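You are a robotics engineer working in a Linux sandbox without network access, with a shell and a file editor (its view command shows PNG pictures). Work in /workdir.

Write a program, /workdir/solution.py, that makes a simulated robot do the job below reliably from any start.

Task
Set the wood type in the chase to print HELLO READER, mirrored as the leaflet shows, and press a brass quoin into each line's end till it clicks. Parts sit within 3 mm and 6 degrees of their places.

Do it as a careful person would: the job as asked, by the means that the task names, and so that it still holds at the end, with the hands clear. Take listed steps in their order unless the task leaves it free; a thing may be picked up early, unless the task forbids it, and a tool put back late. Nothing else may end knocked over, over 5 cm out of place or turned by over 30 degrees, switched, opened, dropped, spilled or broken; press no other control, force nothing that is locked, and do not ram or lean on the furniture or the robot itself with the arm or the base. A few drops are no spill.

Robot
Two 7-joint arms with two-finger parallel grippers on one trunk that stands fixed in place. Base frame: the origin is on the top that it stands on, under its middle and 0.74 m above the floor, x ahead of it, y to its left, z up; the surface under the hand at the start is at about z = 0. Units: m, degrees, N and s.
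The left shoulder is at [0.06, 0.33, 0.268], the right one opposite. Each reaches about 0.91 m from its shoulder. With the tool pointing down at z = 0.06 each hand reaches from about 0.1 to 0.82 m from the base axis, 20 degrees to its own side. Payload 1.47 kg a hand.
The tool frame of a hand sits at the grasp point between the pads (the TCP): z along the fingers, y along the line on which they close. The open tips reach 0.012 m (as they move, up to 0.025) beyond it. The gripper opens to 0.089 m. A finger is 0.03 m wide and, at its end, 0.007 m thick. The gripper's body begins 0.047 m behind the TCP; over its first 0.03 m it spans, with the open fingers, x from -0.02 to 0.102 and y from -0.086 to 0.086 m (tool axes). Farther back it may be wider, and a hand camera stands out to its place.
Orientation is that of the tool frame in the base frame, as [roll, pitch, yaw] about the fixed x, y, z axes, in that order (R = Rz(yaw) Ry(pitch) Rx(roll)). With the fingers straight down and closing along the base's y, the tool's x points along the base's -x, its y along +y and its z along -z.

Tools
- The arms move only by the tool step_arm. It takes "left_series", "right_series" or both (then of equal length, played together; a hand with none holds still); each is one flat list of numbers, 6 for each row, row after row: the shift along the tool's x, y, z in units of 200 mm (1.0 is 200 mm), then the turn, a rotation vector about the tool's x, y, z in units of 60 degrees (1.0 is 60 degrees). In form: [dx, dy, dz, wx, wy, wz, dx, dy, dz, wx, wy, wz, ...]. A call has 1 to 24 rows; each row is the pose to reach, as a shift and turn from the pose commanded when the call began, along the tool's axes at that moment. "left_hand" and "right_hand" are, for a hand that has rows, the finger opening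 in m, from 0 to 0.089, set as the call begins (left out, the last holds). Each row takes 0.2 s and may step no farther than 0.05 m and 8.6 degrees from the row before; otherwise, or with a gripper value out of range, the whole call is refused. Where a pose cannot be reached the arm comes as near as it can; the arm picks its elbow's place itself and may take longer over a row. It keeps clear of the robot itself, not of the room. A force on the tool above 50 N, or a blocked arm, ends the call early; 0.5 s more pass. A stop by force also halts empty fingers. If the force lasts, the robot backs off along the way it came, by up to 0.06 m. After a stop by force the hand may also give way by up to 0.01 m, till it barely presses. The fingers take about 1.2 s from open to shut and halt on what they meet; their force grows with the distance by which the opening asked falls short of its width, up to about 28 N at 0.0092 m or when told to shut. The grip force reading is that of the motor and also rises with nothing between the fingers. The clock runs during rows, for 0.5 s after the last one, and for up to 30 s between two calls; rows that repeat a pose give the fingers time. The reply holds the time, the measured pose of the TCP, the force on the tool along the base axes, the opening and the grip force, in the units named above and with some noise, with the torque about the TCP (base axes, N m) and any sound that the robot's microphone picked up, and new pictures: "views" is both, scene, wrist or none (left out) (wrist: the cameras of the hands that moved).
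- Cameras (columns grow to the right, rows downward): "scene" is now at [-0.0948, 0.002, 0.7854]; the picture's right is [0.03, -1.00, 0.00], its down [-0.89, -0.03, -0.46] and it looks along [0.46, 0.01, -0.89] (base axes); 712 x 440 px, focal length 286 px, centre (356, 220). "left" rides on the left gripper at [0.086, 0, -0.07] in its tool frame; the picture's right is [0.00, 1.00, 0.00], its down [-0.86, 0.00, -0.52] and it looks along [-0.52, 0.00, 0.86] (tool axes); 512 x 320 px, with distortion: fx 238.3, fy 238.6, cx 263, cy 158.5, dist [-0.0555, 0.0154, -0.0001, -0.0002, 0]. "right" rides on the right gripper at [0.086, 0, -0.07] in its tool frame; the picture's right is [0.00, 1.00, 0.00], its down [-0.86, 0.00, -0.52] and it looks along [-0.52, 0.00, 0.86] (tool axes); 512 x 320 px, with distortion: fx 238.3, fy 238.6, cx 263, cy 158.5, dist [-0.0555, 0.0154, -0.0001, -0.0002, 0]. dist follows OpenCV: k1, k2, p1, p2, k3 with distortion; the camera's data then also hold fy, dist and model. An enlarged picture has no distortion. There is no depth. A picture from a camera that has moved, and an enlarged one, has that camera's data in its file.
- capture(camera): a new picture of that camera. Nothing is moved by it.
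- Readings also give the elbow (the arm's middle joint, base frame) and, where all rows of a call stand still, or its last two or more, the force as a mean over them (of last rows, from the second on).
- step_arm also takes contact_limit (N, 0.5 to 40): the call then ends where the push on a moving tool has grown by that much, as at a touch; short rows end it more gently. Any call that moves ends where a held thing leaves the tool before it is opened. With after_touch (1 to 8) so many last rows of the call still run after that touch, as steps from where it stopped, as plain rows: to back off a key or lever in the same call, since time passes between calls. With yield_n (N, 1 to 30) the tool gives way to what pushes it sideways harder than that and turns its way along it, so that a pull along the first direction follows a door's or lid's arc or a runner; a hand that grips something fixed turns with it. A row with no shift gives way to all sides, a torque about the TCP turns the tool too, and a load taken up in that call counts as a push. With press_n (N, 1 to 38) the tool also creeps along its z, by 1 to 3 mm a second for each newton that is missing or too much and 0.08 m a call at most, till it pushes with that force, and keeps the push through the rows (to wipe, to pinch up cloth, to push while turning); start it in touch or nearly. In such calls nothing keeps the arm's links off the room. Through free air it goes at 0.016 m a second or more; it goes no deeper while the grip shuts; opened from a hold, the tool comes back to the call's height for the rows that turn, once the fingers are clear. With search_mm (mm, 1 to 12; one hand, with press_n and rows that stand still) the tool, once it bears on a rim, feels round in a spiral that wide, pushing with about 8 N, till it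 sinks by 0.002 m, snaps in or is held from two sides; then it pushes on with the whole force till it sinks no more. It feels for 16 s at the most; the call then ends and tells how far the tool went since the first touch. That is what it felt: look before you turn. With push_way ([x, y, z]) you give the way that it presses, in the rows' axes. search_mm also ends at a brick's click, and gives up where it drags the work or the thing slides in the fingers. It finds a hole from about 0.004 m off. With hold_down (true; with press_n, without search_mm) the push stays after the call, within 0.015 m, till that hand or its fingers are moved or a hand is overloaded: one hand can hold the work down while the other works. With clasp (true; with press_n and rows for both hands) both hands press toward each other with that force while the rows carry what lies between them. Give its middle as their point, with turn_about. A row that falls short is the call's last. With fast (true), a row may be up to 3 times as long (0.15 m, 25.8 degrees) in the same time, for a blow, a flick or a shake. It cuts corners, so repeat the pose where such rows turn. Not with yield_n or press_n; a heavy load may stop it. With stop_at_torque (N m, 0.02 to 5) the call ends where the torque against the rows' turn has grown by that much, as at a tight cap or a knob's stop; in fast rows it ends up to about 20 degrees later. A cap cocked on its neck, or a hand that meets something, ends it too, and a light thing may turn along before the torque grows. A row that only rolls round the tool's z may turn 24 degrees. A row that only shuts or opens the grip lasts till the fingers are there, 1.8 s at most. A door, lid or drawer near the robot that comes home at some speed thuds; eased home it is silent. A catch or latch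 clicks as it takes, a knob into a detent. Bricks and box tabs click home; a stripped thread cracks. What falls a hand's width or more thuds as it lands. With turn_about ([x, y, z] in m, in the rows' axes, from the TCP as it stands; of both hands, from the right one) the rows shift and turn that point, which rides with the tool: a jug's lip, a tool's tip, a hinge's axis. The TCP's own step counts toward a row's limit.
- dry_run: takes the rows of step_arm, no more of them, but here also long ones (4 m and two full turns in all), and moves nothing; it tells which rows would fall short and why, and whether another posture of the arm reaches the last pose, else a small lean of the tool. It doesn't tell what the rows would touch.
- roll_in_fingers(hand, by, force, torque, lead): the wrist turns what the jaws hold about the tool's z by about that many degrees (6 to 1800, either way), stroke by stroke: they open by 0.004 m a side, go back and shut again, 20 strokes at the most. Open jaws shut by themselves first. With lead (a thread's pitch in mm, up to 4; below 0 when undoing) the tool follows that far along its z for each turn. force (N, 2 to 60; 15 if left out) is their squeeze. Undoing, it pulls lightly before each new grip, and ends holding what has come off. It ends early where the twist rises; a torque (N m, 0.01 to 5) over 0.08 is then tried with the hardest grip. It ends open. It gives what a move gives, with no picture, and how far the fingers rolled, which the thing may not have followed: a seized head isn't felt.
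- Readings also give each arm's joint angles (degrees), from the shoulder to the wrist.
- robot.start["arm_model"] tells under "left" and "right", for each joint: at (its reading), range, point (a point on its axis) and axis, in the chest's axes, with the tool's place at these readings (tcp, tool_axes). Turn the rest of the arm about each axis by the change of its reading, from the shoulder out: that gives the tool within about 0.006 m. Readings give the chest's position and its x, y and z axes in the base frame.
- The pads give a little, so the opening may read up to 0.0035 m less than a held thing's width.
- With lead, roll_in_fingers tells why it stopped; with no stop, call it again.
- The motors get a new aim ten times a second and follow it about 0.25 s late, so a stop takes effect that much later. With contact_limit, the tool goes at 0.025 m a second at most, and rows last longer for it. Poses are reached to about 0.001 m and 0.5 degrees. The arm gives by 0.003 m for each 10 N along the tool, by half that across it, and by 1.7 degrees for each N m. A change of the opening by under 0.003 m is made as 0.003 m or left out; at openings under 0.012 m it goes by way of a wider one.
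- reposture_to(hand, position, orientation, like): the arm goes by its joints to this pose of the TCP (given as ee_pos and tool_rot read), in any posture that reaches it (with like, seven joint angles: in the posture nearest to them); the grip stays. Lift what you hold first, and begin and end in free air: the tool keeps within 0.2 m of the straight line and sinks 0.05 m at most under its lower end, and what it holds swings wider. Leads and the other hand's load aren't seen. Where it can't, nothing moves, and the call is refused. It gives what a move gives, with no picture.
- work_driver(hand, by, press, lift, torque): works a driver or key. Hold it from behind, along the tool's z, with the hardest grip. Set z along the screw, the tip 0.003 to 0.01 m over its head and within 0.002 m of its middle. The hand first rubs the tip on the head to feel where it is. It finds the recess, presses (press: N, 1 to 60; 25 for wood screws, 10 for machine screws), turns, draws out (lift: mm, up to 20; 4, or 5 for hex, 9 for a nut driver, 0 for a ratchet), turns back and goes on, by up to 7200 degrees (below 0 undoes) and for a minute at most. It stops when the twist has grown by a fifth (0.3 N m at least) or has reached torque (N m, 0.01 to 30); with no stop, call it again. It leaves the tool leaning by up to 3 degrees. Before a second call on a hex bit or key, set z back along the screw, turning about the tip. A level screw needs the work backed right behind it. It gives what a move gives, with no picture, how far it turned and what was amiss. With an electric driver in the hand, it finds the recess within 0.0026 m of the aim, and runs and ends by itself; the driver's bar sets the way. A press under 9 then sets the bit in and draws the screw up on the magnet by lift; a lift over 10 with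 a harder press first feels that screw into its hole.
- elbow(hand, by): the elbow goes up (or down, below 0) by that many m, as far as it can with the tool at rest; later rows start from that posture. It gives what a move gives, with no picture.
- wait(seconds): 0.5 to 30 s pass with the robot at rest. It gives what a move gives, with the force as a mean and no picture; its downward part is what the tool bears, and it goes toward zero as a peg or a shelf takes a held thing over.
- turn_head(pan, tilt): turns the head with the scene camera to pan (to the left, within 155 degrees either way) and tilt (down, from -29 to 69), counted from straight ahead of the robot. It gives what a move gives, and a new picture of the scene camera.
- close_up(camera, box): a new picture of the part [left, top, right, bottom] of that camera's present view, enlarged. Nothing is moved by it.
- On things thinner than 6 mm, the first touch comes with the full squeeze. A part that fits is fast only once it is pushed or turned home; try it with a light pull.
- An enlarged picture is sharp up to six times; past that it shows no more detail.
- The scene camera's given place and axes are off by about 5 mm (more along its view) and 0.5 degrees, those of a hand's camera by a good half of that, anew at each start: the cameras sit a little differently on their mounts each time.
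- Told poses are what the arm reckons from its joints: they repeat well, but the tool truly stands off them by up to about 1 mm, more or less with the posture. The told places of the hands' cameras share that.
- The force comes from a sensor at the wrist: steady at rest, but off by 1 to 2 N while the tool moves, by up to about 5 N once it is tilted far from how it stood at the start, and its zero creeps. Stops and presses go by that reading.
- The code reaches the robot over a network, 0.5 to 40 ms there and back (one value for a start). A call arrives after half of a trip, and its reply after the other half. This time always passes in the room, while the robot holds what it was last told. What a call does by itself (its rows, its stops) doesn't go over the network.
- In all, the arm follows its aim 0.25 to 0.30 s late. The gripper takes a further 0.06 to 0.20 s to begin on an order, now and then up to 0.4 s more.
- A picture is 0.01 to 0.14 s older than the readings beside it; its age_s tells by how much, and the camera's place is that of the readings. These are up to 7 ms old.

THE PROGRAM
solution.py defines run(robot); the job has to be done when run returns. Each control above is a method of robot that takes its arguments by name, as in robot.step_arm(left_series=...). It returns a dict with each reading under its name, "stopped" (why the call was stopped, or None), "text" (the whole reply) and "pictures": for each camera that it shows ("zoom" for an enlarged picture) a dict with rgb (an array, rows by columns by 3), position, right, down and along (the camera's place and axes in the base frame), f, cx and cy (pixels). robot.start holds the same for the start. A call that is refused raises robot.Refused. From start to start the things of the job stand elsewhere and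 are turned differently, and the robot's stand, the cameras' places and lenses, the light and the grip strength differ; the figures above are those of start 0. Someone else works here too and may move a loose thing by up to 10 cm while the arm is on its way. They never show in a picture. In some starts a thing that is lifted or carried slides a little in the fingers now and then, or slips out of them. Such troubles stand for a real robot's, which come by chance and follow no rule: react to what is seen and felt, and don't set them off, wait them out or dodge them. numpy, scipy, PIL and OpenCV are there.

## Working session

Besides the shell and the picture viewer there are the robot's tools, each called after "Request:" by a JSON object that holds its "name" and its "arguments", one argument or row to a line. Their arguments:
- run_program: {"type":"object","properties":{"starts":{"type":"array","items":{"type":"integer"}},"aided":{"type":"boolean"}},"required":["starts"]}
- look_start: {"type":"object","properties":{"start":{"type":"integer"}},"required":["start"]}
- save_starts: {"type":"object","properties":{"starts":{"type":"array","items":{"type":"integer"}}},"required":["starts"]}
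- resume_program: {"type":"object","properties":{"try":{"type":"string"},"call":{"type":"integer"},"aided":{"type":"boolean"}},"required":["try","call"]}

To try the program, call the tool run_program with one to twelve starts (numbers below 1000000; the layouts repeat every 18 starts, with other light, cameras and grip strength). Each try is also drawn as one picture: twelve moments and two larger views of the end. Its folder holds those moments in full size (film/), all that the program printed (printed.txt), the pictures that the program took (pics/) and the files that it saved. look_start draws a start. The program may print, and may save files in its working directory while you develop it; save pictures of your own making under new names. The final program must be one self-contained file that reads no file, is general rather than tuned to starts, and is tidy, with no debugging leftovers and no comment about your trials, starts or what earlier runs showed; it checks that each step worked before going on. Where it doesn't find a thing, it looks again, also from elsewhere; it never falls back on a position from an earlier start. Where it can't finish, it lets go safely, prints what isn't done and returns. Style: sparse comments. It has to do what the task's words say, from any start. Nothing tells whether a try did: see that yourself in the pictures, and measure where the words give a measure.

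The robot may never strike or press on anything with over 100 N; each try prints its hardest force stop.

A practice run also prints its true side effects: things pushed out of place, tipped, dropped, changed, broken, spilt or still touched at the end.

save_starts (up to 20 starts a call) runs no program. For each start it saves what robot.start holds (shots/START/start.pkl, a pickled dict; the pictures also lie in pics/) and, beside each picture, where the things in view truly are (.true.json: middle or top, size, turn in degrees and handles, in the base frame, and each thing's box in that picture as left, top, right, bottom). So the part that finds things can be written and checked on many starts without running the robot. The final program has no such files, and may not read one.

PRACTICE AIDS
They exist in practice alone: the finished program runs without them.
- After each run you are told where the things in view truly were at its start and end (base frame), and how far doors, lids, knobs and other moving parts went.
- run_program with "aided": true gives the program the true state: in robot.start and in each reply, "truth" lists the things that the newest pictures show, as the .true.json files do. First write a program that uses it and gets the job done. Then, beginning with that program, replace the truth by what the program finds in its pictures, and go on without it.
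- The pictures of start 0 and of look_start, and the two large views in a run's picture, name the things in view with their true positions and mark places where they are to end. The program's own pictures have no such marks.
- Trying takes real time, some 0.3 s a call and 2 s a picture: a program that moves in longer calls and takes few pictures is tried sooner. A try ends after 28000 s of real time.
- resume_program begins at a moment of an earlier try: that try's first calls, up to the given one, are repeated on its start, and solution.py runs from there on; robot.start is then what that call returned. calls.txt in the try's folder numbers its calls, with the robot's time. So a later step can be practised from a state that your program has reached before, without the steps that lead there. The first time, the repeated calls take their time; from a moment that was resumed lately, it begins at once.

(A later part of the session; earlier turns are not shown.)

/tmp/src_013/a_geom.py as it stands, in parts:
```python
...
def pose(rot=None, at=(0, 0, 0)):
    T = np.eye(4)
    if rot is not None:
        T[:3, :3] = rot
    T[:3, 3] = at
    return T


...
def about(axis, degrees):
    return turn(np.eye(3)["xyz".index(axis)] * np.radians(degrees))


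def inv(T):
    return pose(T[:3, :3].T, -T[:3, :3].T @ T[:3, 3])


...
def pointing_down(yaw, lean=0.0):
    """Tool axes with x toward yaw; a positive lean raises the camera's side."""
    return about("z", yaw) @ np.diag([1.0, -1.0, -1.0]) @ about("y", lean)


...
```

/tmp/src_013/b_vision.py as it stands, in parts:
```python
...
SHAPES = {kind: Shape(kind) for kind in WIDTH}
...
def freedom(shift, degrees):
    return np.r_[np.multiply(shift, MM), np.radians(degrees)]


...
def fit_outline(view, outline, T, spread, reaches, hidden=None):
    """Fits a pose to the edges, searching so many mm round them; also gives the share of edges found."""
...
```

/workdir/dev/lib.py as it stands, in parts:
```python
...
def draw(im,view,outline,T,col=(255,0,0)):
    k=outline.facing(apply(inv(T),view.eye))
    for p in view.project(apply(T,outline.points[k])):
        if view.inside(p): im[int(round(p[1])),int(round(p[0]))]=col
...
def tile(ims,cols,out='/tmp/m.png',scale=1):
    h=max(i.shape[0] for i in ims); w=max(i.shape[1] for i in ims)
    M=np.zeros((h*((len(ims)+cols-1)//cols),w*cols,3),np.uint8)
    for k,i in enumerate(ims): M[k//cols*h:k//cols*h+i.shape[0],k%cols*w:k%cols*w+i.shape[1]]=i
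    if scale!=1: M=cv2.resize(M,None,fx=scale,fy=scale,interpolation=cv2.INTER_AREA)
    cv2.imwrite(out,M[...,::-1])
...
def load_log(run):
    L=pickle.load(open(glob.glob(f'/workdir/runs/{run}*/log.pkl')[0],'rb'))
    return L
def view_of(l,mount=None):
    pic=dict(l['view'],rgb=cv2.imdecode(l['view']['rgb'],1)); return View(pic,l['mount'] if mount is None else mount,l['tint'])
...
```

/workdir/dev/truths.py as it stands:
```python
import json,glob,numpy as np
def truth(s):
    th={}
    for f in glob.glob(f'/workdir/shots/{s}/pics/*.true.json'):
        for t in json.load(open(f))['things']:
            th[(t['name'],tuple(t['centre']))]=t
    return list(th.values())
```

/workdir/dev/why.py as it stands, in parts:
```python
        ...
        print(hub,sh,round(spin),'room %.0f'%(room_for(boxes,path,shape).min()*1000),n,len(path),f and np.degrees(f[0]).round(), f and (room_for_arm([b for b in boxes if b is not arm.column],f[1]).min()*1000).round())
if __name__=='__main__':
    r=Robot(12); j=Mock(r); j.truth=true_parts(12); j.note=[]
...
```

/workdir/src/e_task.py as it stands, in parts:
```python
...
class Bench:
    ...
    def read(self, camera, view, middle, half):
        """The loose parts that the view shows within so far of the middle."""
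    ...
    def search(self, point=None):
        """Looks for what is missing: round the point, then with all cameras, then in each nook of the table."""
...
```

Request:
{"name": "run_program", "arguments": {
  "starts": [109,110,111,112,113,114,115,116,117,118,119,120],
  "aided": true
}}

```text
start 109: the program ran to its end; ended at 593 s after 375 calls; force stops 0; side effects: none; picture: runs/014_start109/film.png
truly, at the start (base frame, m): letter h block middle [0.375, 0.18, 0.012], turned 11.0 degrees; letter e block middle [0.387, -0.162, 0.012], turned -20.0 degrees; letter l block middle [0.181, 0.113, 0.012], turned 163.0 degrees; letter l block middle [0.297, -0.133, 0.012], turned 106.0 degrees; letter o block middle [0.441, -0.034, 0.012], turned -35.0 degrees; letter r block middle [0.144, -0.13, 0.012], turned -40.0 degrees; letter e block middle [0.194, 0.206, 0.012], turned -72.0 degrees; letter a block middle [0.389, -0.272, 0.012], turned 169.0 degrees; letter d block middle [0.458, 0.187, 0.012], turned -99.0 degrees; letter e block middle [0.175, 0.002, 0.012], turned -151.0 degrees; letter r block middle [0.468, 0.111, 0.012], turned -150.0 degrees; brass quoin middle [0.169, 0.056, 0.008], turned 155.0 degrees; brass quoin middle [0.228, -0.025, 0.008], turned -85.0 degrees; letter p block middle [0.387, 0.245, 0.012], turned -89.0 degrees; letter b block middle [0.253, 0.185, 0.012], turned -90.0 degrees; type leaflet middle [0.632, 0.025, 0.133], turned -90.0 degrees
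truly, at the end (base frame, m): letter h block middle [0.344, -0.03, 0.02], turned 90.0 degrees; letter e block middle [0.292, -0.025, 0.02], turned -90.0 degrees; letter l block middle [0.344, 0.033, 0.02], turned -90.0 degrees; letter l block middle [0.344, 0.014, 0.02], turned -90.0 degrees; letter o block middle [0.344, 0.055, 0.02], turned -91.0 degrees; letter r block middle [0.292, -0.047, 0.02], turned -90.0 degrees; letter e block middle [0.292, 0.049, 0.02], turned -90.0 degrees; letter a block middle [0.292, -0.001, 0.02], turned -90.0 degrees; letter d block middle [0.292, 0.026, 0.02], turned -90.0 degrees; letter e block middle [0.344, -0.007, 0.02], turned -90.0 degrees; letter r block middle [0.292, 0.071, 0.02], turned -90.0 degrees; brass quoin middle [0.344, 0.077, 0.018], turned -90.0 degrees; brass quoin middle [0.292, 0.092, 0.018], turned -90.0 degrees
the H of HELLO: it slid in the fingers
the A of READER: it slid in the fingers
the quoin of READER: stopped on the way: stopped in row 20 (right hand): the held thing left the tool; the commanded pose is now the measured one
Both lines are set and locked.

start 110: the program ran to its end; ended at 396 s after 255 calls; force stops 0; side effects: none; picture: runs/014_start110/film.png
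truly, at the start (base frame, m): letter h block middle [0.135, -0.208, 0.012], turned -54.0 degrees; letter e block middle [0.372, -0.072, 0.012], turned 10.0 degrees; letter l block middle [0.409, -0.031, 0.012], turned -44.0 degrees; letter l block middle [0.309, -0.373, 0.012], turned 179.0 degrees; letter o block middle [0.186, 0.002, 0.012], turned 122.0 degrees; letter r block middle [0.449, -0.108, 0.012], turned 171.0 degrees; letter e block middle [0.065, 0.134, 0.012], turned -154.0 degrees; letter a block middle [0.331, -0.456, 0.012], turned 26.0 degrees; letter d block middle [0.241, 0.089, 0.012], turned 41.0 degrees; letter e block middle [0.39, -0.287, 0.012], turned 171.0 degrees; letter r block middle [0.21, -0.231, 0.012], turned -10.0 degrees; brass quoin middle [0.358, 0.007, 0.008], turned 69.0 degrees; brass quoin middle [0.221, -0.334, 0.008], turned 144.0 degrees; type leaflet middle [0.519, 0.047, 0.133], turned -45.0 degrees; blue ball bead middle [0.509, -0.426, 0.016], turned -45.0 degrees; letter f block middle [0.437, -0.362, 0.012], turned -50.0 degrees
truly, at the end (base frame, m): letter h block middle [0.336, -0.132, 0.02], turned -45.0 degrees; letter e block middle [0.372, -0.072, 0.012], turned 10.0 degrees; letter l block middle [0.304, 0.032, 0.012], turned -40.0 degrees; letter l block middle [0.304, -0.1, 0.02], turned -45.0 degrees; letter o block middle [0.186, 0.002, 0.012], turned 122.0 degrees; letter r block middle [0.449, -0.108, 0.012], turned 171.0 degrees; letter e block middle [0.065, 0.134, 0.012], turned -154.0 degrees; letter a block middle [0.331, -0.456, 0.012], turned 26.0 degrees; letter d block middle [0.241, 0.089, 0.012], turned 41.0 degrees; letter e block middle [0.319, -0.115, 0.02], turned -45.0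 degrees; letter r block middle [0.21, -0.231, 0.012], turned -10.0 degrees; brass quoin middle [0.358, 0.007, 0.008], turned 69.0 degrees; brass quoin middle [0.221, -0.334, 0.008], turned 144.0 degrees
the L of HELLO: it slid in the fingers
the L of HELLO: it slid in the fingers
the L of HELLO: it does not sit right
the L of HELLO: it slid in the fingers
the L of HELLO: it does not go in
the L of HELLO: it does not go in
the L of HELLO: it slid in the fingers
the L of HELLO: it slid in the fingers
the L of HELLO: it slid in the fingers
Stopped: the L of HELLO could not be set
Not done: the L of HELLO, the L of HELLO, the O of HELLO, the quoin of HELLO, the R of READER, the E of READER, the A of READER, the D of READER, the E of READER, the R of READER, the quoin of READER

start 111: the program ran to its end; ended at 334 s after 228 calls; force stops 0; side effects: none; picture: runs/014_start111/film.png
truly, at the start (base frame, m): letter h block middle [0.114, 0.108, 0.012], turned -53.0 degrees; letter e block middle [0.215, -0.281, 0.012], turned 158.0 degrees; letter l block middle [0.368, -0.039, 0.012], turned 100.0 degrees; letter l block middle [0.281, -0.419, 0.012], turned -161.0 degrees; letter o block middle [0.006, -0.147, 0.012], turned -109.0 degrees; letter r block middle [0.243, -0.232, 0.012], turned 103.0 degrees; letter e block middle [0.3, 0.038, 0.012], turned -175.0 degrees; letter a block middle [0.272, -0.294, 0.012], turned -128.0 degrees; letter d block middle [0.251, 0.141, 0.012], turned 73.0 degrees; letter e block middle [0.494, -0.174, 0.012], turned -88.0 degrees; letter r block middle [0.24, -0.045, 0.012], turned -88.0 degrees; brass quoin middle [0.426, -0.31, 0.008], turned 47.0 degrees; brass quoin middle [0.593, -0.348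, 0.008], turned -106.0 degrees; letter f block middle [0.508, -0.433, 0.012], turned -50.0 degrees; type leaflet middle [0.632, -0.082, 0.133], turned -45.0 degrees; blue ball bead middle [0.58, -0.497, 0.016], turned -45.0 degrees
truly, at the end (base frame, m): letter h block middle [0.406, -0.202, 0.02], turned 135.0 degrees; letter e block middle [0.215, -0.281, 0.012], turned 158.0 degrees; letter l block middle [0.368, -0.039, 0.012], turned 100.0 degrees; letter l block middle [0.281, -0.419, 0.012], turned -161.0 degrees; letter o block middle [0.006, -0.147, 0.012], turned -109.0 degrees; letter r block middle [0.243, -0.232, 0.012], turned 103.0 degrees; letter e block middle [0.182, -0.185, 0.012], turned -86.0 degrees; letter a block middle [0.272, -0.294, 0.012], turned -128.0 degrees; letter d block middle [0.251, 0.141, 0.012], turned 73.0 degrees; letter e block middle [0.494, -0.174, 0.012], turned -88.0 degrees; letter r block middle [0.24, -0.045, 0.012], turned -88.0 degrees; brass quoin middle [0.426, -0.31, 0.008], turned 47.0 degrees; brass quoin middle [0.593, -0.348, 0.008], turned -106.0 degrees
the E of HELLO: it slid in the fingers
the E of HELLO: it slid in the fingers
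the E of HELLO: it slid in the fingers
the E of HELLO: it slid in the fingers
the E of HELLO: it slid in the fingers
the E of HELLO: it slid in the fingers
the E of HELLO: it slid in the fingers
the E of HELLO: it slid in the fingers
the E of HELLO: it slid in the fingers
the E of HELLO: it slid in the fingers
Stopped: the E of HELLO could not be set
Not done: the E of HELLO, the L of HELLO, the L of HELLO, the O of HELLO, the quoin of HELLO, the R of READER, the E of READER, the A of READER, the D of READER, the E of READER, the R of READER, the quoin of READER

start 112: the program ran to its end; ended at 507 s after 332 calls; force stops 0; side effects: none; picture: runs/014_start112/film.png
truly, at the start (base frame, m): letter h block middle [0.441, 0.027, 0.012], turned -64.0 degrees; letter e block middle [0.278, -0.157, 0.012], turned -126.0 degrees; letter l block middle [0.353, 0.165, 0.012], turned 128.0 degrees; letter l block middle [0.214, 0.06, 0.012], turned -24.0 degrees; letter o block middle [0.301, 0.274, 0.012], turned -140.0 degrees; letter r block middle [0.381, -0.152, 0.012], turned 164.0 degrees; letter e block middle [0.454, 0.134, 0.012], turned -49.0 degrees; letter a block middle [0.46, -0.2, 0.012], turned 137.0 degrees; letter d block middle [0.125, 0.111, 0.012], turned 58.0 degrees; letter e block middle [0.467, -0.035, 0.012], turned -168.0 degrees; letter r block middle [0.232, 0.001, 0.012], turned -2.0 degrees; brass quoin middle [0.041, -0.116, 0.008], turned -92.0 degrees; brass quoin middle [0.116, -0.034, 0.008], turned 126.0 degrees; letter p block middle [0.387, 0.245, 0.012], turned -89.0 degrees; letter b block middle [0.253, 0.185, 0.012], turned -90.0 degrees; letter f block middle [0.253, -0.265, 0.012], turned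 -95.0 degrees
truly, at the end (base frame, m): letter h block middle [0.344, -0.03, 0.02], turned -90.0 degrees; letter e block middle [0.344, -0.007, 0.02], turned -90.0 degrees; letter l block middle [0.344, 0.033, 0.02], turned -90.0 degrees; letter l block middle [0.344, 0.014, 0.02], turned -90.0 degrees; letter o block middle [0.344, 0.056, 0.02], turned -91.0 degrees; letter r block middle [0.292, 0.072, 0.02], turned -90.0 degrees; letter e block middle [0.292, -0.025, 0.02], turned -90.0 degrees; letter a block middle [0.292, -0.001, 0.02], turned -90.0 degrees; letter d block middle [0.292, 0.026, 0.02], turned -90.0 degrees; letter e block middle [0.292, 0.049, 0.02], turned -91.0 degrees; letter r block middle [0.292, -0.047, 0.02], turned -90.0 degrees; brass quoin middle [0.292, 0.092, 0.018], turned 90.0 degrees; brass quoin middle [0.344, 0.077, 0.018], turned 90.0 degrees
the R of READER: it slid in the fingers
the R of READER: it slid in the fingers
the quoin of READER: stopped on the way: stopped in row 8 (left hand): the held thing left the tool; the commanded pose is now the measured one
Both lines are set and locked.

start 113: the program ran to its end; ended at 239 s after 166 calls; force stops 0; side effects: none; picture: runs/014_start113/film.png
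truly, at the start (base frame, m): letter h block middle [0.211, 0.126, 0.012], turned 70.0 degrees; letter e block middle [0.389, -0.143, 0.012], turned -140.0 degrees; letter l block middle [0.43, -0.02, 0.012], turned 140.0 degrees; letter l block middle [0.213, -0.151, 0.012], turned -83.0 degrees; letter o block middle [0.192, 0.262, 0.012], turned -48.0 degrees; letter r block middle [0.209, 0.04, 0.012], turned -70.0 degrees; letter e block middle [0.397, 0.35, 0.012], turned -151.0 degrees; letter a block middle [0.472, -0.19, 0.012], turned 152.0 degrees; letter d block middle [0.301, 0.205, 0.012], turned -167.0 degrees; letter e block middle [0.419, -0.222, 0.012], turned -77.0 degrees; letter r block middle [0.416, 0.143, 0.012], turned 172.0 degrees; brass quoin middle [0.43, 0.042, 0.008], turned 170.0 degrees; brass quoin middle [0.339, -0.194, 0.008], turned 72.0 degrees; type leaflet middle [0.593, 0.112, 0.133], turned -91.0 degrees; letter p block middle [0.387, 0.245, 0.012], turned -89.0 degrees; letter b block middle [0.253, 0.185, 0.012], turned -90.0 degrees
truly, at the end (base frame, m): letter h block middle [0.197, -0.04, 0.012], turned -110.0 degrees; letter e block middle [0.389, -0.143, 0.012], turned -140.0 degrees; letter l block middle [0.43, -0.02, 0.012], turned 140.0 degrees; letter l block middle [0.213, -0.151, 0.012], turned -83.0 degrees; letter o block middle [0.192, 0.262, 0.012], turned -48.0 degrees; letter r block middle [0.209, 0.04, 0.012], turned -70.0 degrees; letter e block middle [0.397, 0.35, 0.012], turned -151.0 degrees; letter a block middle [0.472, -0.19, 0.012], turned 152.0 degrees; letter d block middle [0.301, 0.205, 0.012], turned -167.0 degrees; letter e block middle [0.419, -0.222, 0.012], turned -77.0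 degrees; letter r block middle [0.416, 0.143, 0.012], turned 172.0 degrees; brass quoin middle [0.43, 0.042, 0.008], turned 170.0 degrees; brass quoin middle [0.339, -0.194, 0.008], turned 72.0 degrees
the H of HELLO: it slid in the fingers
the H of HELLO: it slid in the fingers
the H of HELLO: it slid in the fingers
the H of HELLO: it slid in the fingers
the H of HELLO: it slid in the fingers
the H of HELLO: it slid in the fingers
the H of HELLO: it slid in the fingers
Stopped: the H of HELLO could not be set
Not done: the H of HELLO, the E of HELLO, the L of HELLO, the L of HELLO, the O of HELLO, the quoin of HELLO, the R of READER, the E of READER, the A of READER, the D of READER, the E of READER, the R of READER, the quoin of READER

start 114: the program ran to its end; ended at 1769 s after 1800 calls; force stops 0; side effects: none; picture: runs/014_start114/film.png
truly, at the start (base frame, m): letter h block middle [0.189, 0.282, 0.012], turned -63.0 degrees; letter e block middle [0.451, 0.073, 0.012], turned 44.0 degrees; letter l block middle [0.189, 0.097, 0.012], turned 155.0 degrees; letter l block middle [0.112, 0.109, 0.012], turned 170.0 degrees; letter o block middle [0.408, 0.137, 0.012], turned 102.0 degrees; letter r block middle [0.185, 0.219, 0.012], turned 75.0 degrees; letter e block middle [0.531, 0.386, 0.012], turned -59.0 degrees; letter a block middle [0.199, -0.072, 0.012], turned -19.0 degrees; letter d block middle [0.377, 0.492, 0.012], turned -176.0 degrees; letter e block middle [0.33, -0.137, 0.012], turned 117.0 degrees; letter r block middle [0.429, 0.204, 0.012], turned -67.0 degrees; brass quoin middle [0.404, -0.05, 0.008], turned 79.0 degrees; brass quoin middle [0.486, 0.132, 0.008], turned -25.0 degrees; letter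 p block middle [0.387, 0.345, 0.012], turned -89.0 degrees; type leaflet middle [0.628, 0.115, 0.133], turned -91.0 degrees; letter b block middle [0.253, 0.285, 0.012], turned -90.0 degrees
truly, at the end (base frame, m): letter h block middle [0.344, 0.07, 0.02], turned -90.0 degrees; letter e block middle [0.292, 0.075, 0.02], turned -90.0 degrees; letter l block middle [0.344, 0.114, 0.02], turned -90.0 degrees; letter l block middle [0.344, 0.133, 0.02], turned -90.0 degrees; letter o block middle [0.344, 0.155, 0.02], turned -91.0 degrees; letter r block middle [0.292, 0.053, 0.02], turned -90.0 degrees; letter e block middle [0.531, 0.386, 0.012], turned -59.0 degrees; letter a block middle [0.292, 0.099, 0.02], turned -90.0 degrees; letter d block middle [0.377, 0.492, 0.012], turned -176.0 degrees; letter e block middle [0.344, 0.093, 0.02], turned -90.0 degrees; letter r block middle [0.284, -0.031, 0.012], turned -66.0 degrees; brass quoin middle [0.344, 0.177, 0.018], turned 90.0 degrees; brass quoin middle [0.486, 0.132, 0.008], turned -25.0 degrees
the R of READER: it slid in the fingers
the R of READER: it slid in the fingers
the R of READER: it slid in the fingers
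the R of READER: it slid in the fingers
the R of READER: it slid in the fingers
the R of READER: it slid in the fingers
the R of READER: it slid in the fingers
the R of READER: it slid in the fingers
the D of READER: none is in sight
the D of READER: none is in sight
the D of READER: none is in sight
the D of READER: none is in sight
the D of READER: none is in sight
the D of READER: none is in sight
the D of READER: none is in sight
the D of READER: none is in sight
the D of READER: none is in sight
the D of READER: none is in sight
Stopped: the D of READER could not be set
Not done: the D of READER, the E of READER, the R of READER, the quoin of READER

start 115: the program ran to its end; ended at 361 s after 282 calls; force stops 0; side effects: none; picture: runs/014_start115/film.png
truly, at the start (base frame, m): letter h block middle [0.422, 0.142, 0.012], turned -28.0 degrees; letter e block middle [0.352, -0.172, 0.012], turned -7.0 degrees; letter l block middle [0.177, 0.073, 0.012], turned -92.0 degrees; letter l block middle [0.486, -0.197, 0.012], turned -102.0 degrees; letter o block middle [0.325, 0.171, 0.012], turned 9.0 degrees; letter r block middle [0.4, -0.079, 0.012], turned -139.0 degrees; letter e block middle [0.336, 0.262, 0.012], turned -144.0 degrees; letter a block middle [0.42, 0.045, 0.012], turned -140.0 degrees; letter d block middle [0.316, 0.359, 0.012], turned -65.0 degrees; letter e block middle [0.397, -0.245, 0.012], turned 59.0 degrees; letter r block middle [0.152, 0.331, 0.012], turned 84.0 degrees; brass quoin middle [0.102, -0.051, 0.008], turned 52.0 degrees; brass quoin middle [0.546, -0.218, 0.008], turned 145.0 degrees; teal pen blank middle [0.407, -0.42, 0.087], turned -90.0 degrees; pen end knob middle [0.307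, -0.361, 0.016], turned -90.0 degrees; letter f block middle [0.253, -0.265, 0.012], turned -95.0 degrees
truly, at the end (base frame, m): letter h block middle [0.344, -0.03, 0.02], turned -90.0 degrees; letter e block middle [0.352, -0.172, 0.012], turned -7.0 degrees; letter l block middle [0.344, 0.014, 0.02], turned -90.0 degrees; letter l block middle [0.216, 0.031, 0.012], turned -148.0 degrees; letter o block middle [0.325, 0.171, 0.012], turned 9.0 degrees; letter r block middle [0.4, -0.079, 0.012], turned -139.0 degrees; letter e block middle [0.344, -0.007, 0.02], turned -90.0 degrees; letter a block middle [0.42, 0.045, 0.012], turned -140.0 degrees; letter d block middle [0.316, 0.359, 0.012], turned -65.0 degrees; letter e block middle [0.189, -0.005, 0.015], turned 67.0 degrees; letter r block middle [0.152, 0.331, 0.012], turned 84.0 degrees; brass quoin middle [0.102, -0.051, 0.008], turned 52.0 degrees; brass quoin middle [0.546, -0.218, 0.008], turned 145.0 degrees
the H of HELLO: it slid in the fingers
the H of HELLO: it slid in the fingers
the H of HELLO: it slid in the fingers
the H of HELLO: it slid in the fingers
the E of HELLO: it slid in the fingers
the E of HELLO: it slipped out
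the L of HELLO: it slid in the fingers
Stopped: stopped on the way: stopped in row 14 (right hand): the held thing left the tool; the commanded pose is now the measured one
Not done: the L of HELLO, the O of HELLO, the quoin of HELLO, the R of READER, the E of READER, the A of READER, the D of READER, the E of READER, the R of READER, the quoin of READER

start 116: the program ran to its end; ended at 888 s after 594 calls; force stops 1, the hardest at 50 N; side effects: none; picture: runs/014_start116/film.png
truly, at the start (base frame, m): letter h block middle [0.384, 0.253, 0.012], turned -94.0 degrees; letter e block middle [0.318, 0.224, 0.012], turned 162.0 degrees; letter l block middle [0.219, 0.105, 0.012], turned 152.0 degrees; letter l block middle [0.328, -0.202, 0.012], turned 101.0 degrees; letter o block middle [0.188, 0.048, 0.012], turned -150.0 degrees; letter r block middle [0.125, 0.046, 0.012], turned 22.0 degrees; letter e block middle [0.093, 0.226, 0.012], turned -55.0 degrees; letter a block middle [0.432, -0.039, 0.012], turned -106.0 degrees; letter d block middle [0.454, 0.031, 0.012], turned -126.0 degrees; letter e block middle [0.455, -0.263, 0.012], turned -177.0 degrees; letter r block middle [0.16, 0.133, 0.012], turned 115.0 degrees; brass quoin middle [0.211, -0.112, 0.008], turned -19.0 degrees; brass quoin middle [0.298, -0.122, 0.008], turned -44.0 degrees; letter p block middle [0.387, 0.295, 0.012], turned -89.0 degrees; teal pen blank middle [0.407, -0.37, 0.087], turned -90.0 degrees; pen end knob middle [0.307, -0.311, 0.016], turned -90.0 degrees
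truly, at the end (base frame, m): letter h block middle [0.344, 0.02, 0.02], turned -90.0 degrees; letter e block middle [0.344, 0.043, 0.02], turned -90.0 degrees; letter l block middle [0.344, 0.083, 0.02], turned -90.0 degrees; letter l block middle [0.344, 0.064, 0.02], turned -90.0 degrees; letter o block middle [0.344, 0.105, 0.02], turned -90.0 degrees; letter r block middle [0.292, 0.003, 0.02], turned -90.0 degrees; letter e block middle [0.292, 0.099, 0.02], turned -89.0 degrees; letter a block middle [0.292, 0.049, 0.02], turned -90.0 degrees; letter d block middle [0.292, 0.076, 0.02], turned -90.0 degrees; letter e block middle [0.292, 0.025, 0.02], turned -90.0 degrees; letter r block middle [0.198, 0.099, 0.012], turned 121.0 degrees; brass quoin middle [0.344, 0.127, 0.018], turned 89.0 degrees; brass quoin middle [0.298, -0.122, 0.008], turned -44.0 degrees
the L of HELLO: the fingers met something
the L of HELLO: the fingers met something
the L of HELLO: it slid in the fingers
the L of HELLO: it slid in the fingers
the L of HELLO: it slid in the fingers
the L of HELLO: it slid in the fingers
the R of READER: it slid in the fingers
the R of READER: it slid in the fingers
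the R of READER: it slid in the fingers
the R of READER: it slid in the fingers
the E of READER: it slid in the fingers
the E of READER: it slid in the fingers
the E of READER: it slid in the fingers
the R of READER: it slid in the fingers
the R of READER: it slid in the fingers
the R of READER: it slid in the fingers
the R of READER: it slid in the fingers
the R of READER: it slid in the fingers
the R of READER: it slid in the fingers
the R of READER: it slid in the fingers
the R of READER: it slid in the fingers
Stopped: the R of READER could not be set
Not done: the R of READER, the quoin of READER

start 117: the program ran to its end; ended at 527 s after 353 calls; force stops 0; side effects: none; picture: runs/014_start117/film.png
truly, at the start (base frame, m): letter h block middle [0.358, 0.193, 0.012], turned -89.0 degrees; letter e block middle [0.434, -0.059, 0.012], turned -139.0 degrees; letter l block middle [0.201, 0.168, 0.012], turned -28.0 degrees; letter l block middle [0.454, -0.152, 0.012], turned 115.0 degrees; letter o block middle [0.154, 0.042, 0.012], turned -105.0 degrees; letter r block middle [0.399, -0.225, 0.012], turned 104.0 degrees; letter e block middle [0.453, 0.334, 0.012], turned -97.0 degrees; letter a block middle [0.444, 0.02, 0.012], turned 2.0 degrees; letter d block middle [0.296, 0.344, 0.012], turned 86.0 degrees; letter e block middle [0.153, -0.03, 0.012], turned 101.0 degrees; letter r block middle [0.115, 0.252, 0.012], turned 156.0 degrees; brass quoin middle [0.335, -0.128, 0.008], turned -4.0 degrees; brass quoin middle [0.177, -0.137, 0.008], turned 166.0 degrees; type leaflet middle [0.615, -0.043, 0.133], turned -95.0 degrees; letter p block middle [0.387, 0.245, 0.012], turned -89.0 degrees; letter f block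 middle [0.253, -0.265, 0.012], turned -95.0 degrees
truly, at the end (base frame, m): letter h block middle [0.344, -0.03, 0.02], turned -90.0 degrees; letter e block middle [0.292, -0.025, 0.02], turned -90.0 degrees; letter l block middle [0.344, 0.033, 0.02], turned -90.0 degrees; letter l block middle [0.344, 0.013, 0.02], turned -90.0 degrees; letter o block middle [0.344, 0.055, 0.02], turned -90.0 degrees; letter r block middle [0.292, -0.047, 0.02], turned -90.0 degrees; letter e block middle [0.292, 0.049, 0.02], turned -90.0 degrees; letter a block middle [0.292, -0.001, 0.02], turned -90.0 degrees; letter d block middle [0.292, 0.026, 0.02], turned -90.0 degrees; letter e block middle [0.344, -0.007, 0.02], turned -90.0 degrees; letter r block middle [0.292, 0.071, 0.02], turned -90.0 degrees; brass quoin middle [0.292, 0.092, 0.018], turned 90.0 degrees; brass quoin middle [0.344, 0.077, 0.018], turned 90.0 degrees
the R of READER: no way to the chase
the quoin of READER: stopped on the way: stopped in row 4 (right hand): the held thing left the tool; the commanded pose is now the measured one
Both lines are set and locked.

start 118: the program ran to its end; ended at 801 s after 558 calls; force stops 0; side effects: none; picture: runs/014_start118/film.png
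truly, at the start (base frame, m): letter h block middle [0.163, 0.137, 0.012], turned 31.0 degrees; letter e block middle [0.436, -0.198, 0.012], turned 7.0 degrees; letter l block middle [0.341, 0.25, 0.012], turned -178.0 degrees; letter l block middle [0.346, -0.17, 0.012], turned 6.0 degrees; letter o block middle [0.223, -0.047, 0.012], turned 133.0 degrees; letter r block middle [0.44, -0.126, 0.012], turned 49.0 degrees; letter e block middle [0.188, 0.066, 0.012], turned -116.0 degrees; letter a block middle [0.363, 0.194, 0.012], turned 126.0 degrees; letter d block middle [0.421, 0.12, 0.012], turned 76.0 degrees; letter e block middle [0.199, -0.104, 0.012], turned -83.0 degrees; letter r block middle [0.194, 0.232, 0.012], turned -4.0 degrees; brass quoin middle [0.193, 0.004, 0.008], turned 69.0 degrees; brass quoin middle [0.413, -0.07, 0.008], turned -16.0 degrees; type leaflet middle [0.597, -0.002, 0.133], turned -94.0 degrees; teal pen blank middle [0.407, -0.42, 0.087], turned -90.0 degrees; letter f block middle [0.253, -0.265, 0.012], turned -95.0 degrees
truly, at the end (base frame, m): letter h block middle [0.344, -0.03, 0.02], turned 90.0 degrees; letter e block middle [0.292, 0.049, 0.02], turned -90.0 degrees; letter l block middle [0.344, 0.014, 0.02], turned -90.0 degrees; letter l block middle [0.344, 0.033, 0.02], turned -90.0 degrees; letter o block middle [0.344, 0.055, 0.02], turned 90.0 degrees; letter r block middle [0.292, -0.047, 0.02], turned -90.0 degrees; letter e block middle [0.344, -0.007, 0.02], turned -90.0 degrees; letter a block middle [0.292, -0.001, 0.02], turned -90.0 degrees; letter d block middle [0.292, 0.026, 0.02], turned -90.0 degrees; letter e block middle [0.292, -0.025, 0.02], turned -90.0 degrees; letter r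 block middle [0.292, 0.071, 0.02], turned -90.0 degrees; brass quoin middle [0.344, 0.077, 0.018], turned 90.0 degrees; brass quoin middle [0.292, 0.092, 0.018], turned -90.0 degrees
the H of HELLO: it slid in the fingers
the H of HELLO: it slid in the fingers
the H of HELLO: it slid in the fingers
the H of HELLO: it slid in the fingers
the L of HELLO: it slid in the fingers
the L of HELLO: it slid in the fingers
the L of HELLO: it slid in the fingers
the L of HELLO: it slid in the fingers
the R of READER: it slid in the fingers
the R of READER: it slid in the fingers
the R of READER: it slid in the fingers
the E of READER: it slid in the fingers
the E of READER: it slid in the fingers
the E of READER: it slid in the fingers
the D of READER: it slid in the fingers
the R of READER: it slid in the fingers
the quoin of READER: no way to the chase
Both lines are set and locked.

start 119: the program ran to its end; ended at 343 s after 294 calls; force stops 0; side effects: none; picture: runs/014_start119/film.png
truly, at the start (base frame, m): letter h block middle [0.269, 0.055, 0.012], turned -132.0 degrees; letter e block middle [0.159, -0.15, 0.012], turned 2.0 degrees; letter l block middle [0.387, -0.229, 0.012], turned 124.0 degrees; letter l block middle [0.506, -0.279, 0.012], turned 157.0 degrees; letter r block middle [0.596, -0.204, 0.012], turned 90.0 degrees; letter e block middle [0.357, 0.005, 0.012], turned 121.0 degrees; letter a block middle [0.201, -0.342, 0.012], turned 130.0 degrees; letter d block middle [0.188, 0.042, 0.012], turned -177.0 degrees; letter e block middle [0.194, -0.211, 0.012], turned 125.0 degrees; letter r block middle [0.086, -0.13, 0.012], turned 107.0 degrees; brass quoin middle [0.465, -0.128, 0.008], turned -74.0 degrees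; brass quoin middle [0.356, -0.324, 0.008], turned 104.0 degrees; type leaflet middle [0.565, 0.041, 0.133], turned -44.0 degrees; blue ball bead middle [0.509, -0.426, 0.016], turned -45.0 degrees; letter f block middle [0.437, -0.362, 0.012], turned -50.0 degrees; pen end knob middle [0.543, -0.392, 0.016], turned -45.0 degrees
truly, at the end (base frame, m): letter h block middle [0.389, -0.049, 0.012], turned -133.0 degrees; letter e block middle [0.159, -0.15, 0.012], turned 2.0 degrees; letter l block middle [0.387, -0.229, 0.012], turned 124.0 degrees; letter l block middle [0.506, -0.279, 0.012], turned 157.0 degrees; letter r block middle [0.596, -0.204, 0.012], turned 90.0 degrees; letter e block middle [0.357, 0.005, 0.012], turned 121.0 degrees; letter a block middle [0.201, -0.342, 0.012], turned 130.0 degrees; letter d block middle [0.188, 0.042, 0.012], turned -177.0 degrees; letter e block middle [0.194, -0.211, 0.012], turned 125.0 degrees; letter r block middle [0.086, -0.13, 0.012], turned 107.0 degrees; brass quoin middle [0.465, -0.128, 0.008], turned -74.0 degrees; brass quoin middle [0.356, -0.324, 0.008], turned 104.0 degrees
the H of HELLO: it slid in the fingers
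Stopped: stopped on the way: stopped in row 13 (left hand): the arm was blocked (forearm on something outside); the commanded pose is now the measured one
Not done: the H of HELLO, the E of HELLO, the L of HELLO, the L of HELLO, the O of HELLO, the quoin of HELLO, the R of READER, the E of READER, the A of READER, the D of READER, the E of READER, the R of READER, the quoin of READER

start 120: the program ran to its end; ended at 558 s after 378 calls; force stops 0; side effects: none; picture: runs/014_start120/film.png
truly, at the start (base frame, m): letter h block middle [0.238, 0.087, 0.012], turned 78.0 degrees; letter e block middle [0.388, -0.44, 0.012], turned 2.0 degrees; letter l block middle [0.453, -0.092, 0.012], turned 5.0 degrees; letter o block middle [0.104, -0.004, 0.012], turned 82.0 degrees; letter r block middle [0.218, -0.308, 0.012], turned 132.0 degrees; letter e block middle [0.159, -0.05, 0.012], turned 179.0 degrees; letter a block middle [0.46, -0.248, 0.012], turned 4.0 degrees; letter d block middle [0.081, -0.141, 0.012], turned 166.0 degrees; letter e block middle [0.503, -0.546, 0.012], turned 74.0 degrees; letter r block middle [0.384, -0.17, 0.012], turned 99.0 degrees; brass quoin middle [0.207, -0.206, 0.008], turned 99.0 degrees; brass quoin middle [0.458, -0.332, 0.008], turned -110.0 degrees; letter p block middle [0.387, -0.055, 0.012], turned -89.0 degrees; teal pen blank middle [0.407, -0.72, 0.087], turned -90.0 degrees; pen end knob middle [0.307, -0.661, 0.016], turned -90.0 degrees; letter b block middle [0.253, -0.115, 0.012], turned -90.0 degrees
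truly, at the end (base frame, m): letter h block middle [0.344, -0.33, 0.02], turned 90.0 degrees; letter e block middle [0.292, -0.251, 0.02], turned -90.0 degrees; letter l block middle [0.344, -0.267, 0.02], turned -90.0 degrees; letter l block middle [0.344, -0.287, 0.02], turned -90.0 degrees; letter o block middle [0.344, -0.245, 0.02], turned -90.0 degrees; letter r block middle [0.292, -0.347, 0.02], turned -90.0 degrees; letter e block middle [0.292, -0.325, 0.02], turned -90.0 degrees; letter a block middle [0.292, -0.301, 0.02], turned -90.0 degrees; letter d block middle [0.292, -0.274, 0.02], turned -90.0 degrees; letter e block middle [0.344, -0.307, 0.02], turned -90.0 degrees; letter r block middle [0.292, -0.229, 0.02], turned -90.0 degrees; brass quoin middle [0.292, -0.208, 0.018], turned -90.0 degrees; brass quoin middle [0.344, -0.223, 0.018], turned 90.0 degrees
the H of HELLO: it slid in the fingers
the H of HELLO: it slid in the fingers
the quoin of HELLO: it slipped out
Both lines are set and locked.
```

```bash
cd /workdir; for s in 109 110 111 113 114 115 116 118 120; do echo "== $s"; grep -h "held\|mount" runs/014_start$s/trace.txt | grep -v "TROUBLE\|travel" | cut -c1-110 | head -9; done; tail -qn1 runs/014_start*/trace.txt
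```

```text
== 109
[54 p7 t38] mount left (317.5 20.3 0.0 y-89.7) [-1.   1.2 -0.6] [ 6.2  3.3 -5.2] 0.155
[76 p10 t55] mount right (318.8 24.0 0.0 y-92.2) [ 9.7 -9.3 -4.8] [-26.5 -36.3  27.1] 0.893
[81 p11 t59] mount right (318.8 24.0 0.0 y-92.2) [ 9.7 -9.3 -4.8] [-26.5 -36.3  27.1] 0.893
[81 p11 t59] mount right (315.8 21.9 0.0 y-92.2) [ 13.3 -16.2  -4.1] [-57.6 -39.6  30.3] 1.576
[81 p11 t59] mount right (316.9 23.6 0.0 y-87.1) [-6.5 -5.6 -5.9] [-10.3  47.6 -40.2] 1.499
[81 p11 t59] mount right (318.1 19.3 0.0 y-90.0) [ 2.8 -0.4 -3.8] [-1.9 -1.8 -2.4] 0.201
[91 p12 t67] scene mount (320.1 29.0 10.5 y-89.9) 0.796 [2.6 4.8 7. ] [-1.2  8.5 -0.7]
[167 p27 t95] held [-1.  -0.9  0. ] 7.062 0.585
[190 p29 t116] held [ 1.8 -1.   0. ] 0.479 0.592
== 110
[78 p7 t50] mount left (282.3 -113.7 0.0 y-44.5) [ 0.6  0.5 -0.7] [ 6.6  3.8 -3.2] 0.156
[98 p10 t65] mount right (282.1 -114.4 0.0 y-43.8) [-1.3  2.5 -6.7] [ 10.5  14.3 -15.2] 0.458
[104 p11 t71] scene mount (281.5 -108.2 -2.2 y-45.3) 0.821 [ 7.6 -3.3  0.7] [ -2.3  -0.4 -24.6]
[285 p28 t151] held [1.8 0.8 0. ] 4.854 0.550
[316 p31 t182] held [1.  0.6 0. ] 5.211 0.635
[343 p34 t210] held [-0.6  2.1  0. ] 7.619 0.587
[373 p36 t238] held [-1.7  2.3  0. ] 8.297 0.663
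[403 p38 t267] held [-1.1  2.   0. ] 5.612 0.601
[426 p42 t286] held [-1.   2.2  0. ] 6.092 0.626
== 111
[89 p7 t50] mount left (352.6 -185.3 0.0 y-45.0) [-3.   1.7  0.2] [ 5.5  0.3 -2.3] 0.138
[116 p11 t76] mount right (352.1 -184.6 0.0 y-45.0) [-1.1 -4.3  3.3] [ 1.2  1.7 -4.3] 0.166
[123 p12 t81] scene mount (345.4 -190.7 -0.3 y-45.3) 0.828 [ 1.9 -5.7  3.1] [ 0.  -9.8  1.2]
[203 p28 t112] held [1.3 0.3 0. ] 1.037 0.745
[225 p31 t131] held [0.9 0.6 0. ] 6.678 0.577
[251 p33 t154] held [0.4 0.4 0. ] 6.507 0.672
[281 p35 t179] held [-0.1  0.3  0. ] 6.715 0.734
[312 p37 t206] held [1.1 0.5 0. ] 6.887 0.604
[335 p39 t229] held [-1.8  0.4  0. ] 7.294 0.691
== 113
[58 p7 t40] mount left (317.3 21.5 0.0 y-89.8) [-3.5 -1.9  1.3] [-1.   5.2 -3. ] 0.157
[78 p10 t55] mount right (316.8 20.8 0.0 y-89.9) [0.4 0.5 4. ] [ 3.   3.4 -1.5] 0.178
[83 p11 t59] scene mount (328.1 25.8 2.9 y-89.7) 0.805 [-1.7  5.  -3.3] [-7.5  6.8 -1.5]
[155 p25 t89] held [ 0.5 -1.3  0. ] 7.233 0.724
[182 p27 t113] held [-1.3 -1.4  0. ] 7.786 0.669
[209 p29 t136] held [ 1.  -1.1 -0. ] 6.957 0.686
[233 p32 t157] held [-1.4 -1.6  0. ] 6.721 0.608
[257 p34 t178] held [-1.  -1.5  0. ] 7.346 0.606
[283 p36 t200] held [-1.6 -1.7  0. ] 6.929 0.610
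== 114
[70 p7 t40] mount left (316.9 121.0 0.0 y-89.8) [ 0.7  1.7 -2.6] [ 7.   1.2 -3.9] 0.122
[105 p12 t69] mount right (316.6 121.4 0.0 y-90.4) [ 2.8 -4.9  6.3] [ -5.6 -16.    0.2] 0.420
[110 p13 t73] scene mount (312.0 115.4 13.2 y-90.2) 0.786 [-5.6  3.4 13.2] [ 2.3  1.2 -0.6]
[304 p56 t191] held [-0.1 -2.   0. ] 3.874 0.508
[330 p59 t214] held [-0.2  1.7  0. ] 5.365 0.728
[357 p62 t241] held [-0.7 -3.9  0. ] 4.313 0.618
[375 p65 t260] held [1.5 2.2 0. ] 1.197 0.852
[397 p68 t281] held [ 0.7 -3.7  0. ] 4.211 0.595
[437 p72 t316] held [ 1.5 -1.9 -0. ] 4.758 0.618
== 115
[79 p7 t39] mount left (318.1 18.7 0.0 y-90.0) [0.6 1.7 2.1] [ 1.4 -0.8 -0. ] 0.150
[97 p10 t56] mount right (318.7 19.1 0.0 y-89.9) [0.7 1.7 1.6] [-0.1  5.7 -5.2] 0.139
[104 p11 t60] scene mount (319.0 23.0 15.3 y-89.9) 0.839 [ 2.   4.4 11.9] [-3.8  2.1 -0. ]
[191 p26 t100] held [1.4 1.  0. ] 7.876 0.739
[220 p29 t126] held [0.6 1.1 0. ] 6.576 0.640
[240 p31 t142] held [0.4 0.9 0. ] 6.924 0.665
[258 p33 t159] held [0.5 0.8 0. ] 6.844 0.637
[276 p35 t176] held [2.5 0.5 0. ] 1.139 0.755
[297 p38 t196] held [1. 1. 0.] 7.840 0.630
== 116
[80 p7 t41] mount left (317.8 70.6 0.0 y-90.5) [-1.6 -3.6  4.4] [-11.6  -6.3   3.7] 0.268
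[98 p10 t57] mount right (318.7 69.5 0.0 y-89.6) [-3.6 -0.6 -0.1] [ 2.6  0.3 -6.1] 0.194
[104 p11 t62] scene mount (320.9 75.9 5.9 y-90.1) 0.822 [1.8 4.6 2.9] [ -1.    5.4 -11.4]
[180 p27 t89] held [ 0.6 -0.3 -0. ] 3.112 0.571
[206 p30 t113] held [1.3 0.  0. ] 4.708 0.616
[252 p36 t157] held [0.8 0.2 0. ] 6.291 0.694
[285 p38 t184] held [ 0.6 -0.3  0. ] 6.405 0.659
[313 p40 t210] held [ 0.7  0.  -0. ] 6.215 0.661
[337 p42 t233] held [ 1.  -0.1  0. ] 6.105 0.664
== 118
[79 p7 t43] mount left (318.8 19.7 0.0 y-90.0) [ 0.9 -1.5  1.9] [-1.   2.7 -0.2] 0.138
[96 p10 t58] mount right (319.0 20.7 0.0 y-89.7) [ 2.  -1.   1.3] [ 0.5 -7.  -1.5] 0.183
[102 p11 t62] scene mount (310.9 20.0 0.1 y-89.8) 0.828 [-0.5  1.2  3.1] [ 9.3  0.7 -2.5]
[177 p25 t90] held [-0.4  0.7  0. ] 6.993 0.727
[203 p27 t112] held [ 0.   0.7 -0. ] 6.897 0.717
[232 p29 t136] held [-1.   0.9  0. ] 7.833 0.767
[257 p31 t158] held [-1.   0.6  0. ] 6.645 0.723
[281 p34 t179] held [1.1 1.  0. ] 4.623 0.589
[297 p37 t195] held [1.1 0.4 0. ] 3.371 0.716
== 120
[77 p7 t43] mount left (319.1 -280.9 0.0 y-89.9) [ 3.1 -0.7 -5.8] [ 6.7  0.8 -0.2] 0.185
[98 p11 t62] mount right (318.9 -280.0 0.0 y-90.2) [ 1.3  1.2 -3.4] [ 4.7  5.6 -1.3] 0.245
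[103 p12 t66] scene mount (313.9 -278.6 9.9 y-90.2) 0.880 [ 3.8  1.2 10.5] [ 0.8 -6.4  3.5]
[182 p30 t94] held [ 0.3  1.4 -0. ] 6.894 0.677
[199 p32 t109] held [0.  1.4 0. ] 6.750 0.706
[219 p34 t126] held [2.2 1.1 0. ] 0.656 0.777
[243 p37 t147] held [1.3 1.5 0. ] 4.629 0.611
[261 p40 t163] held [-1.7  1.2  0. ] 2.433 0.866
[287 p43 t188] held [-0.7  1.5  0. ] 1.052 0.793
[726 p79 t592] END
[555 p52 t396] END
[450 p49 t334] END
[644 p74 t507] END
[326 p39 t238] END
[2015 p801 t1769] END
[476 p83 t361] END
[1048 p106 t888] END
[672 p70 t527] END
[939 p98 t801] END
[465 p130 t343] END
[685 p82 t558] END
```

```bash
cd /workdir/dev; cat > held.py <<'EOF'
from lib import *
import re
def helds(run):
    L=load_log(run); tr=open(glob.glob(f'/workdir/runs/{run}*/trace.txt')[0]).read().splitlines()
    out=[]; mv=None
    for i,l in enumerate(tr):
        if ' MOVE ' in l: mv=l
        if '] held' in l:
            p=int(re.search(r' p(\d+)',l).group(1))-1
            kind=mv.split()[5]; nums=[float(x) for x in re.findall(r'-?\d+\.?\d*',mv[mv.rindex('['):])]
            rest=[x for x in tr[i+1:i+14]]
            rest=list(itertools.takewhile(lambda x:' MOVE ' not in x,rest))
            out.append(dict(run=run,l=L[p],kind=kind,off=np.array(nums)/1000,line=l,rest=rest,row=int('READER' in mv),p=p))
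    return out
def held_pose(h):
    tool=h['l']['tool']; o=h['off']
    # tool pose in part frame: pointing down with yaw 0 or 180; part x must run along chase +x
    ch=h['chase']; s=np.sign(tool[:3,0]@ch[:3,0]); 
    hold=pose(pointing_down(0 if s>0 else 180),[-abs(o[0]),0,o[2]])
    return tool@inv(hold)
def chase_of(run):
    tr=open(glob.glob(f'/workdir/runs/{run}*/trace.txt')[0]).read()
    m=re.findall(r'\] mount \w+ \((\S+) (\S+) \S+ y(\S+)\)',tr)[-1]
    return pose(about('z',float(m[2])),[float(m[0])/1000,float(m[1])/1000,0])
def all_helds(runs):
    H=[]
    for r in runs:
        c=chase_of(r)
        for h in helds(r): h['chase']=c; h['T']=held_pose(h); H.append(h)
    return H
if __name__=='__main__':
    ims=[]
    for r,k in (('014_start113',0),('014_start111',1),('014_start118',0),('014_start114',2),('014_start110',3),('014_start116',2)):
        h=all_helds([r])[k]; v=view_of(h['l']); im=v.rgb.astype(np.uint8).copy()
        sh=SHAPES[h['kind']]
        seen,share=fit_outline(v,sh.outline,h['T'],freedom((4,1.5,0),(0,6,0)),(4,2.5,1.5,1))
        draw(im,v,sh.outline,h['T'],(0,255,0)); draw(im,v,sh.outline,seen,(255,0,0))
        print(r,h['line'],h['T'][:3,3]*1000,[ (t['name'],t['centre'],t.get('yaw')) for t in (h['l']['truth'] or []) if t['centre'][2]>0.035 and 'block' in t['name']],im.shape)
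        ims.append(im)
    tile(ims,2)
EOF
python held.py
```

```text
014_start113 [155 p25 t89] held [ 0.5 -1.3  0. ] 7.233 0.724 [343.  -27.5  49.5] [('letter h block', [0.343, -0.028, 0.049], -90.0)] (320, 512, 3)
014_start111 [225 p31 t131] held [0.9 0.6 0. ] 6.678 0.577 [ 388.09 -183.9    48.17] [('letter e block', [0.389, -0.185, 0.048], -45.0)] (320, 512, 3)
014_start118 [177 p25 t90] held [-0.4  0.7  0. ] 6.993 0.727 [345.35 -27.9   50.4 ] [('letter h block', [0.345, -0.028, 0.05], -90.0)] (320, 512, 3)
014_start114 [357 p62 t241] held [-0.7 -3.9  0. ] 4.313 0.618 [343.06 117.14  49.89] [('letter l block', [0.343, 0.118, 0.051], -90.0)] (320, 512, 3)
014_start110 [373 p36 t238] held [-1.7  2.3  0. ] 8.297 0.663 [302.98 -97.97  49.21] [('letter l block', [0.306, -0.1, 0.05], -44.0)] (320, 512, 3)
014_start116 [252 p36 t157] held [0.8 0.2 0. ] 6.291 0.694 [344.56  64.77  49.24] [('letter l block', [0.345, 0.065, 0.05], -90.0)] (320, 512, 3)
```

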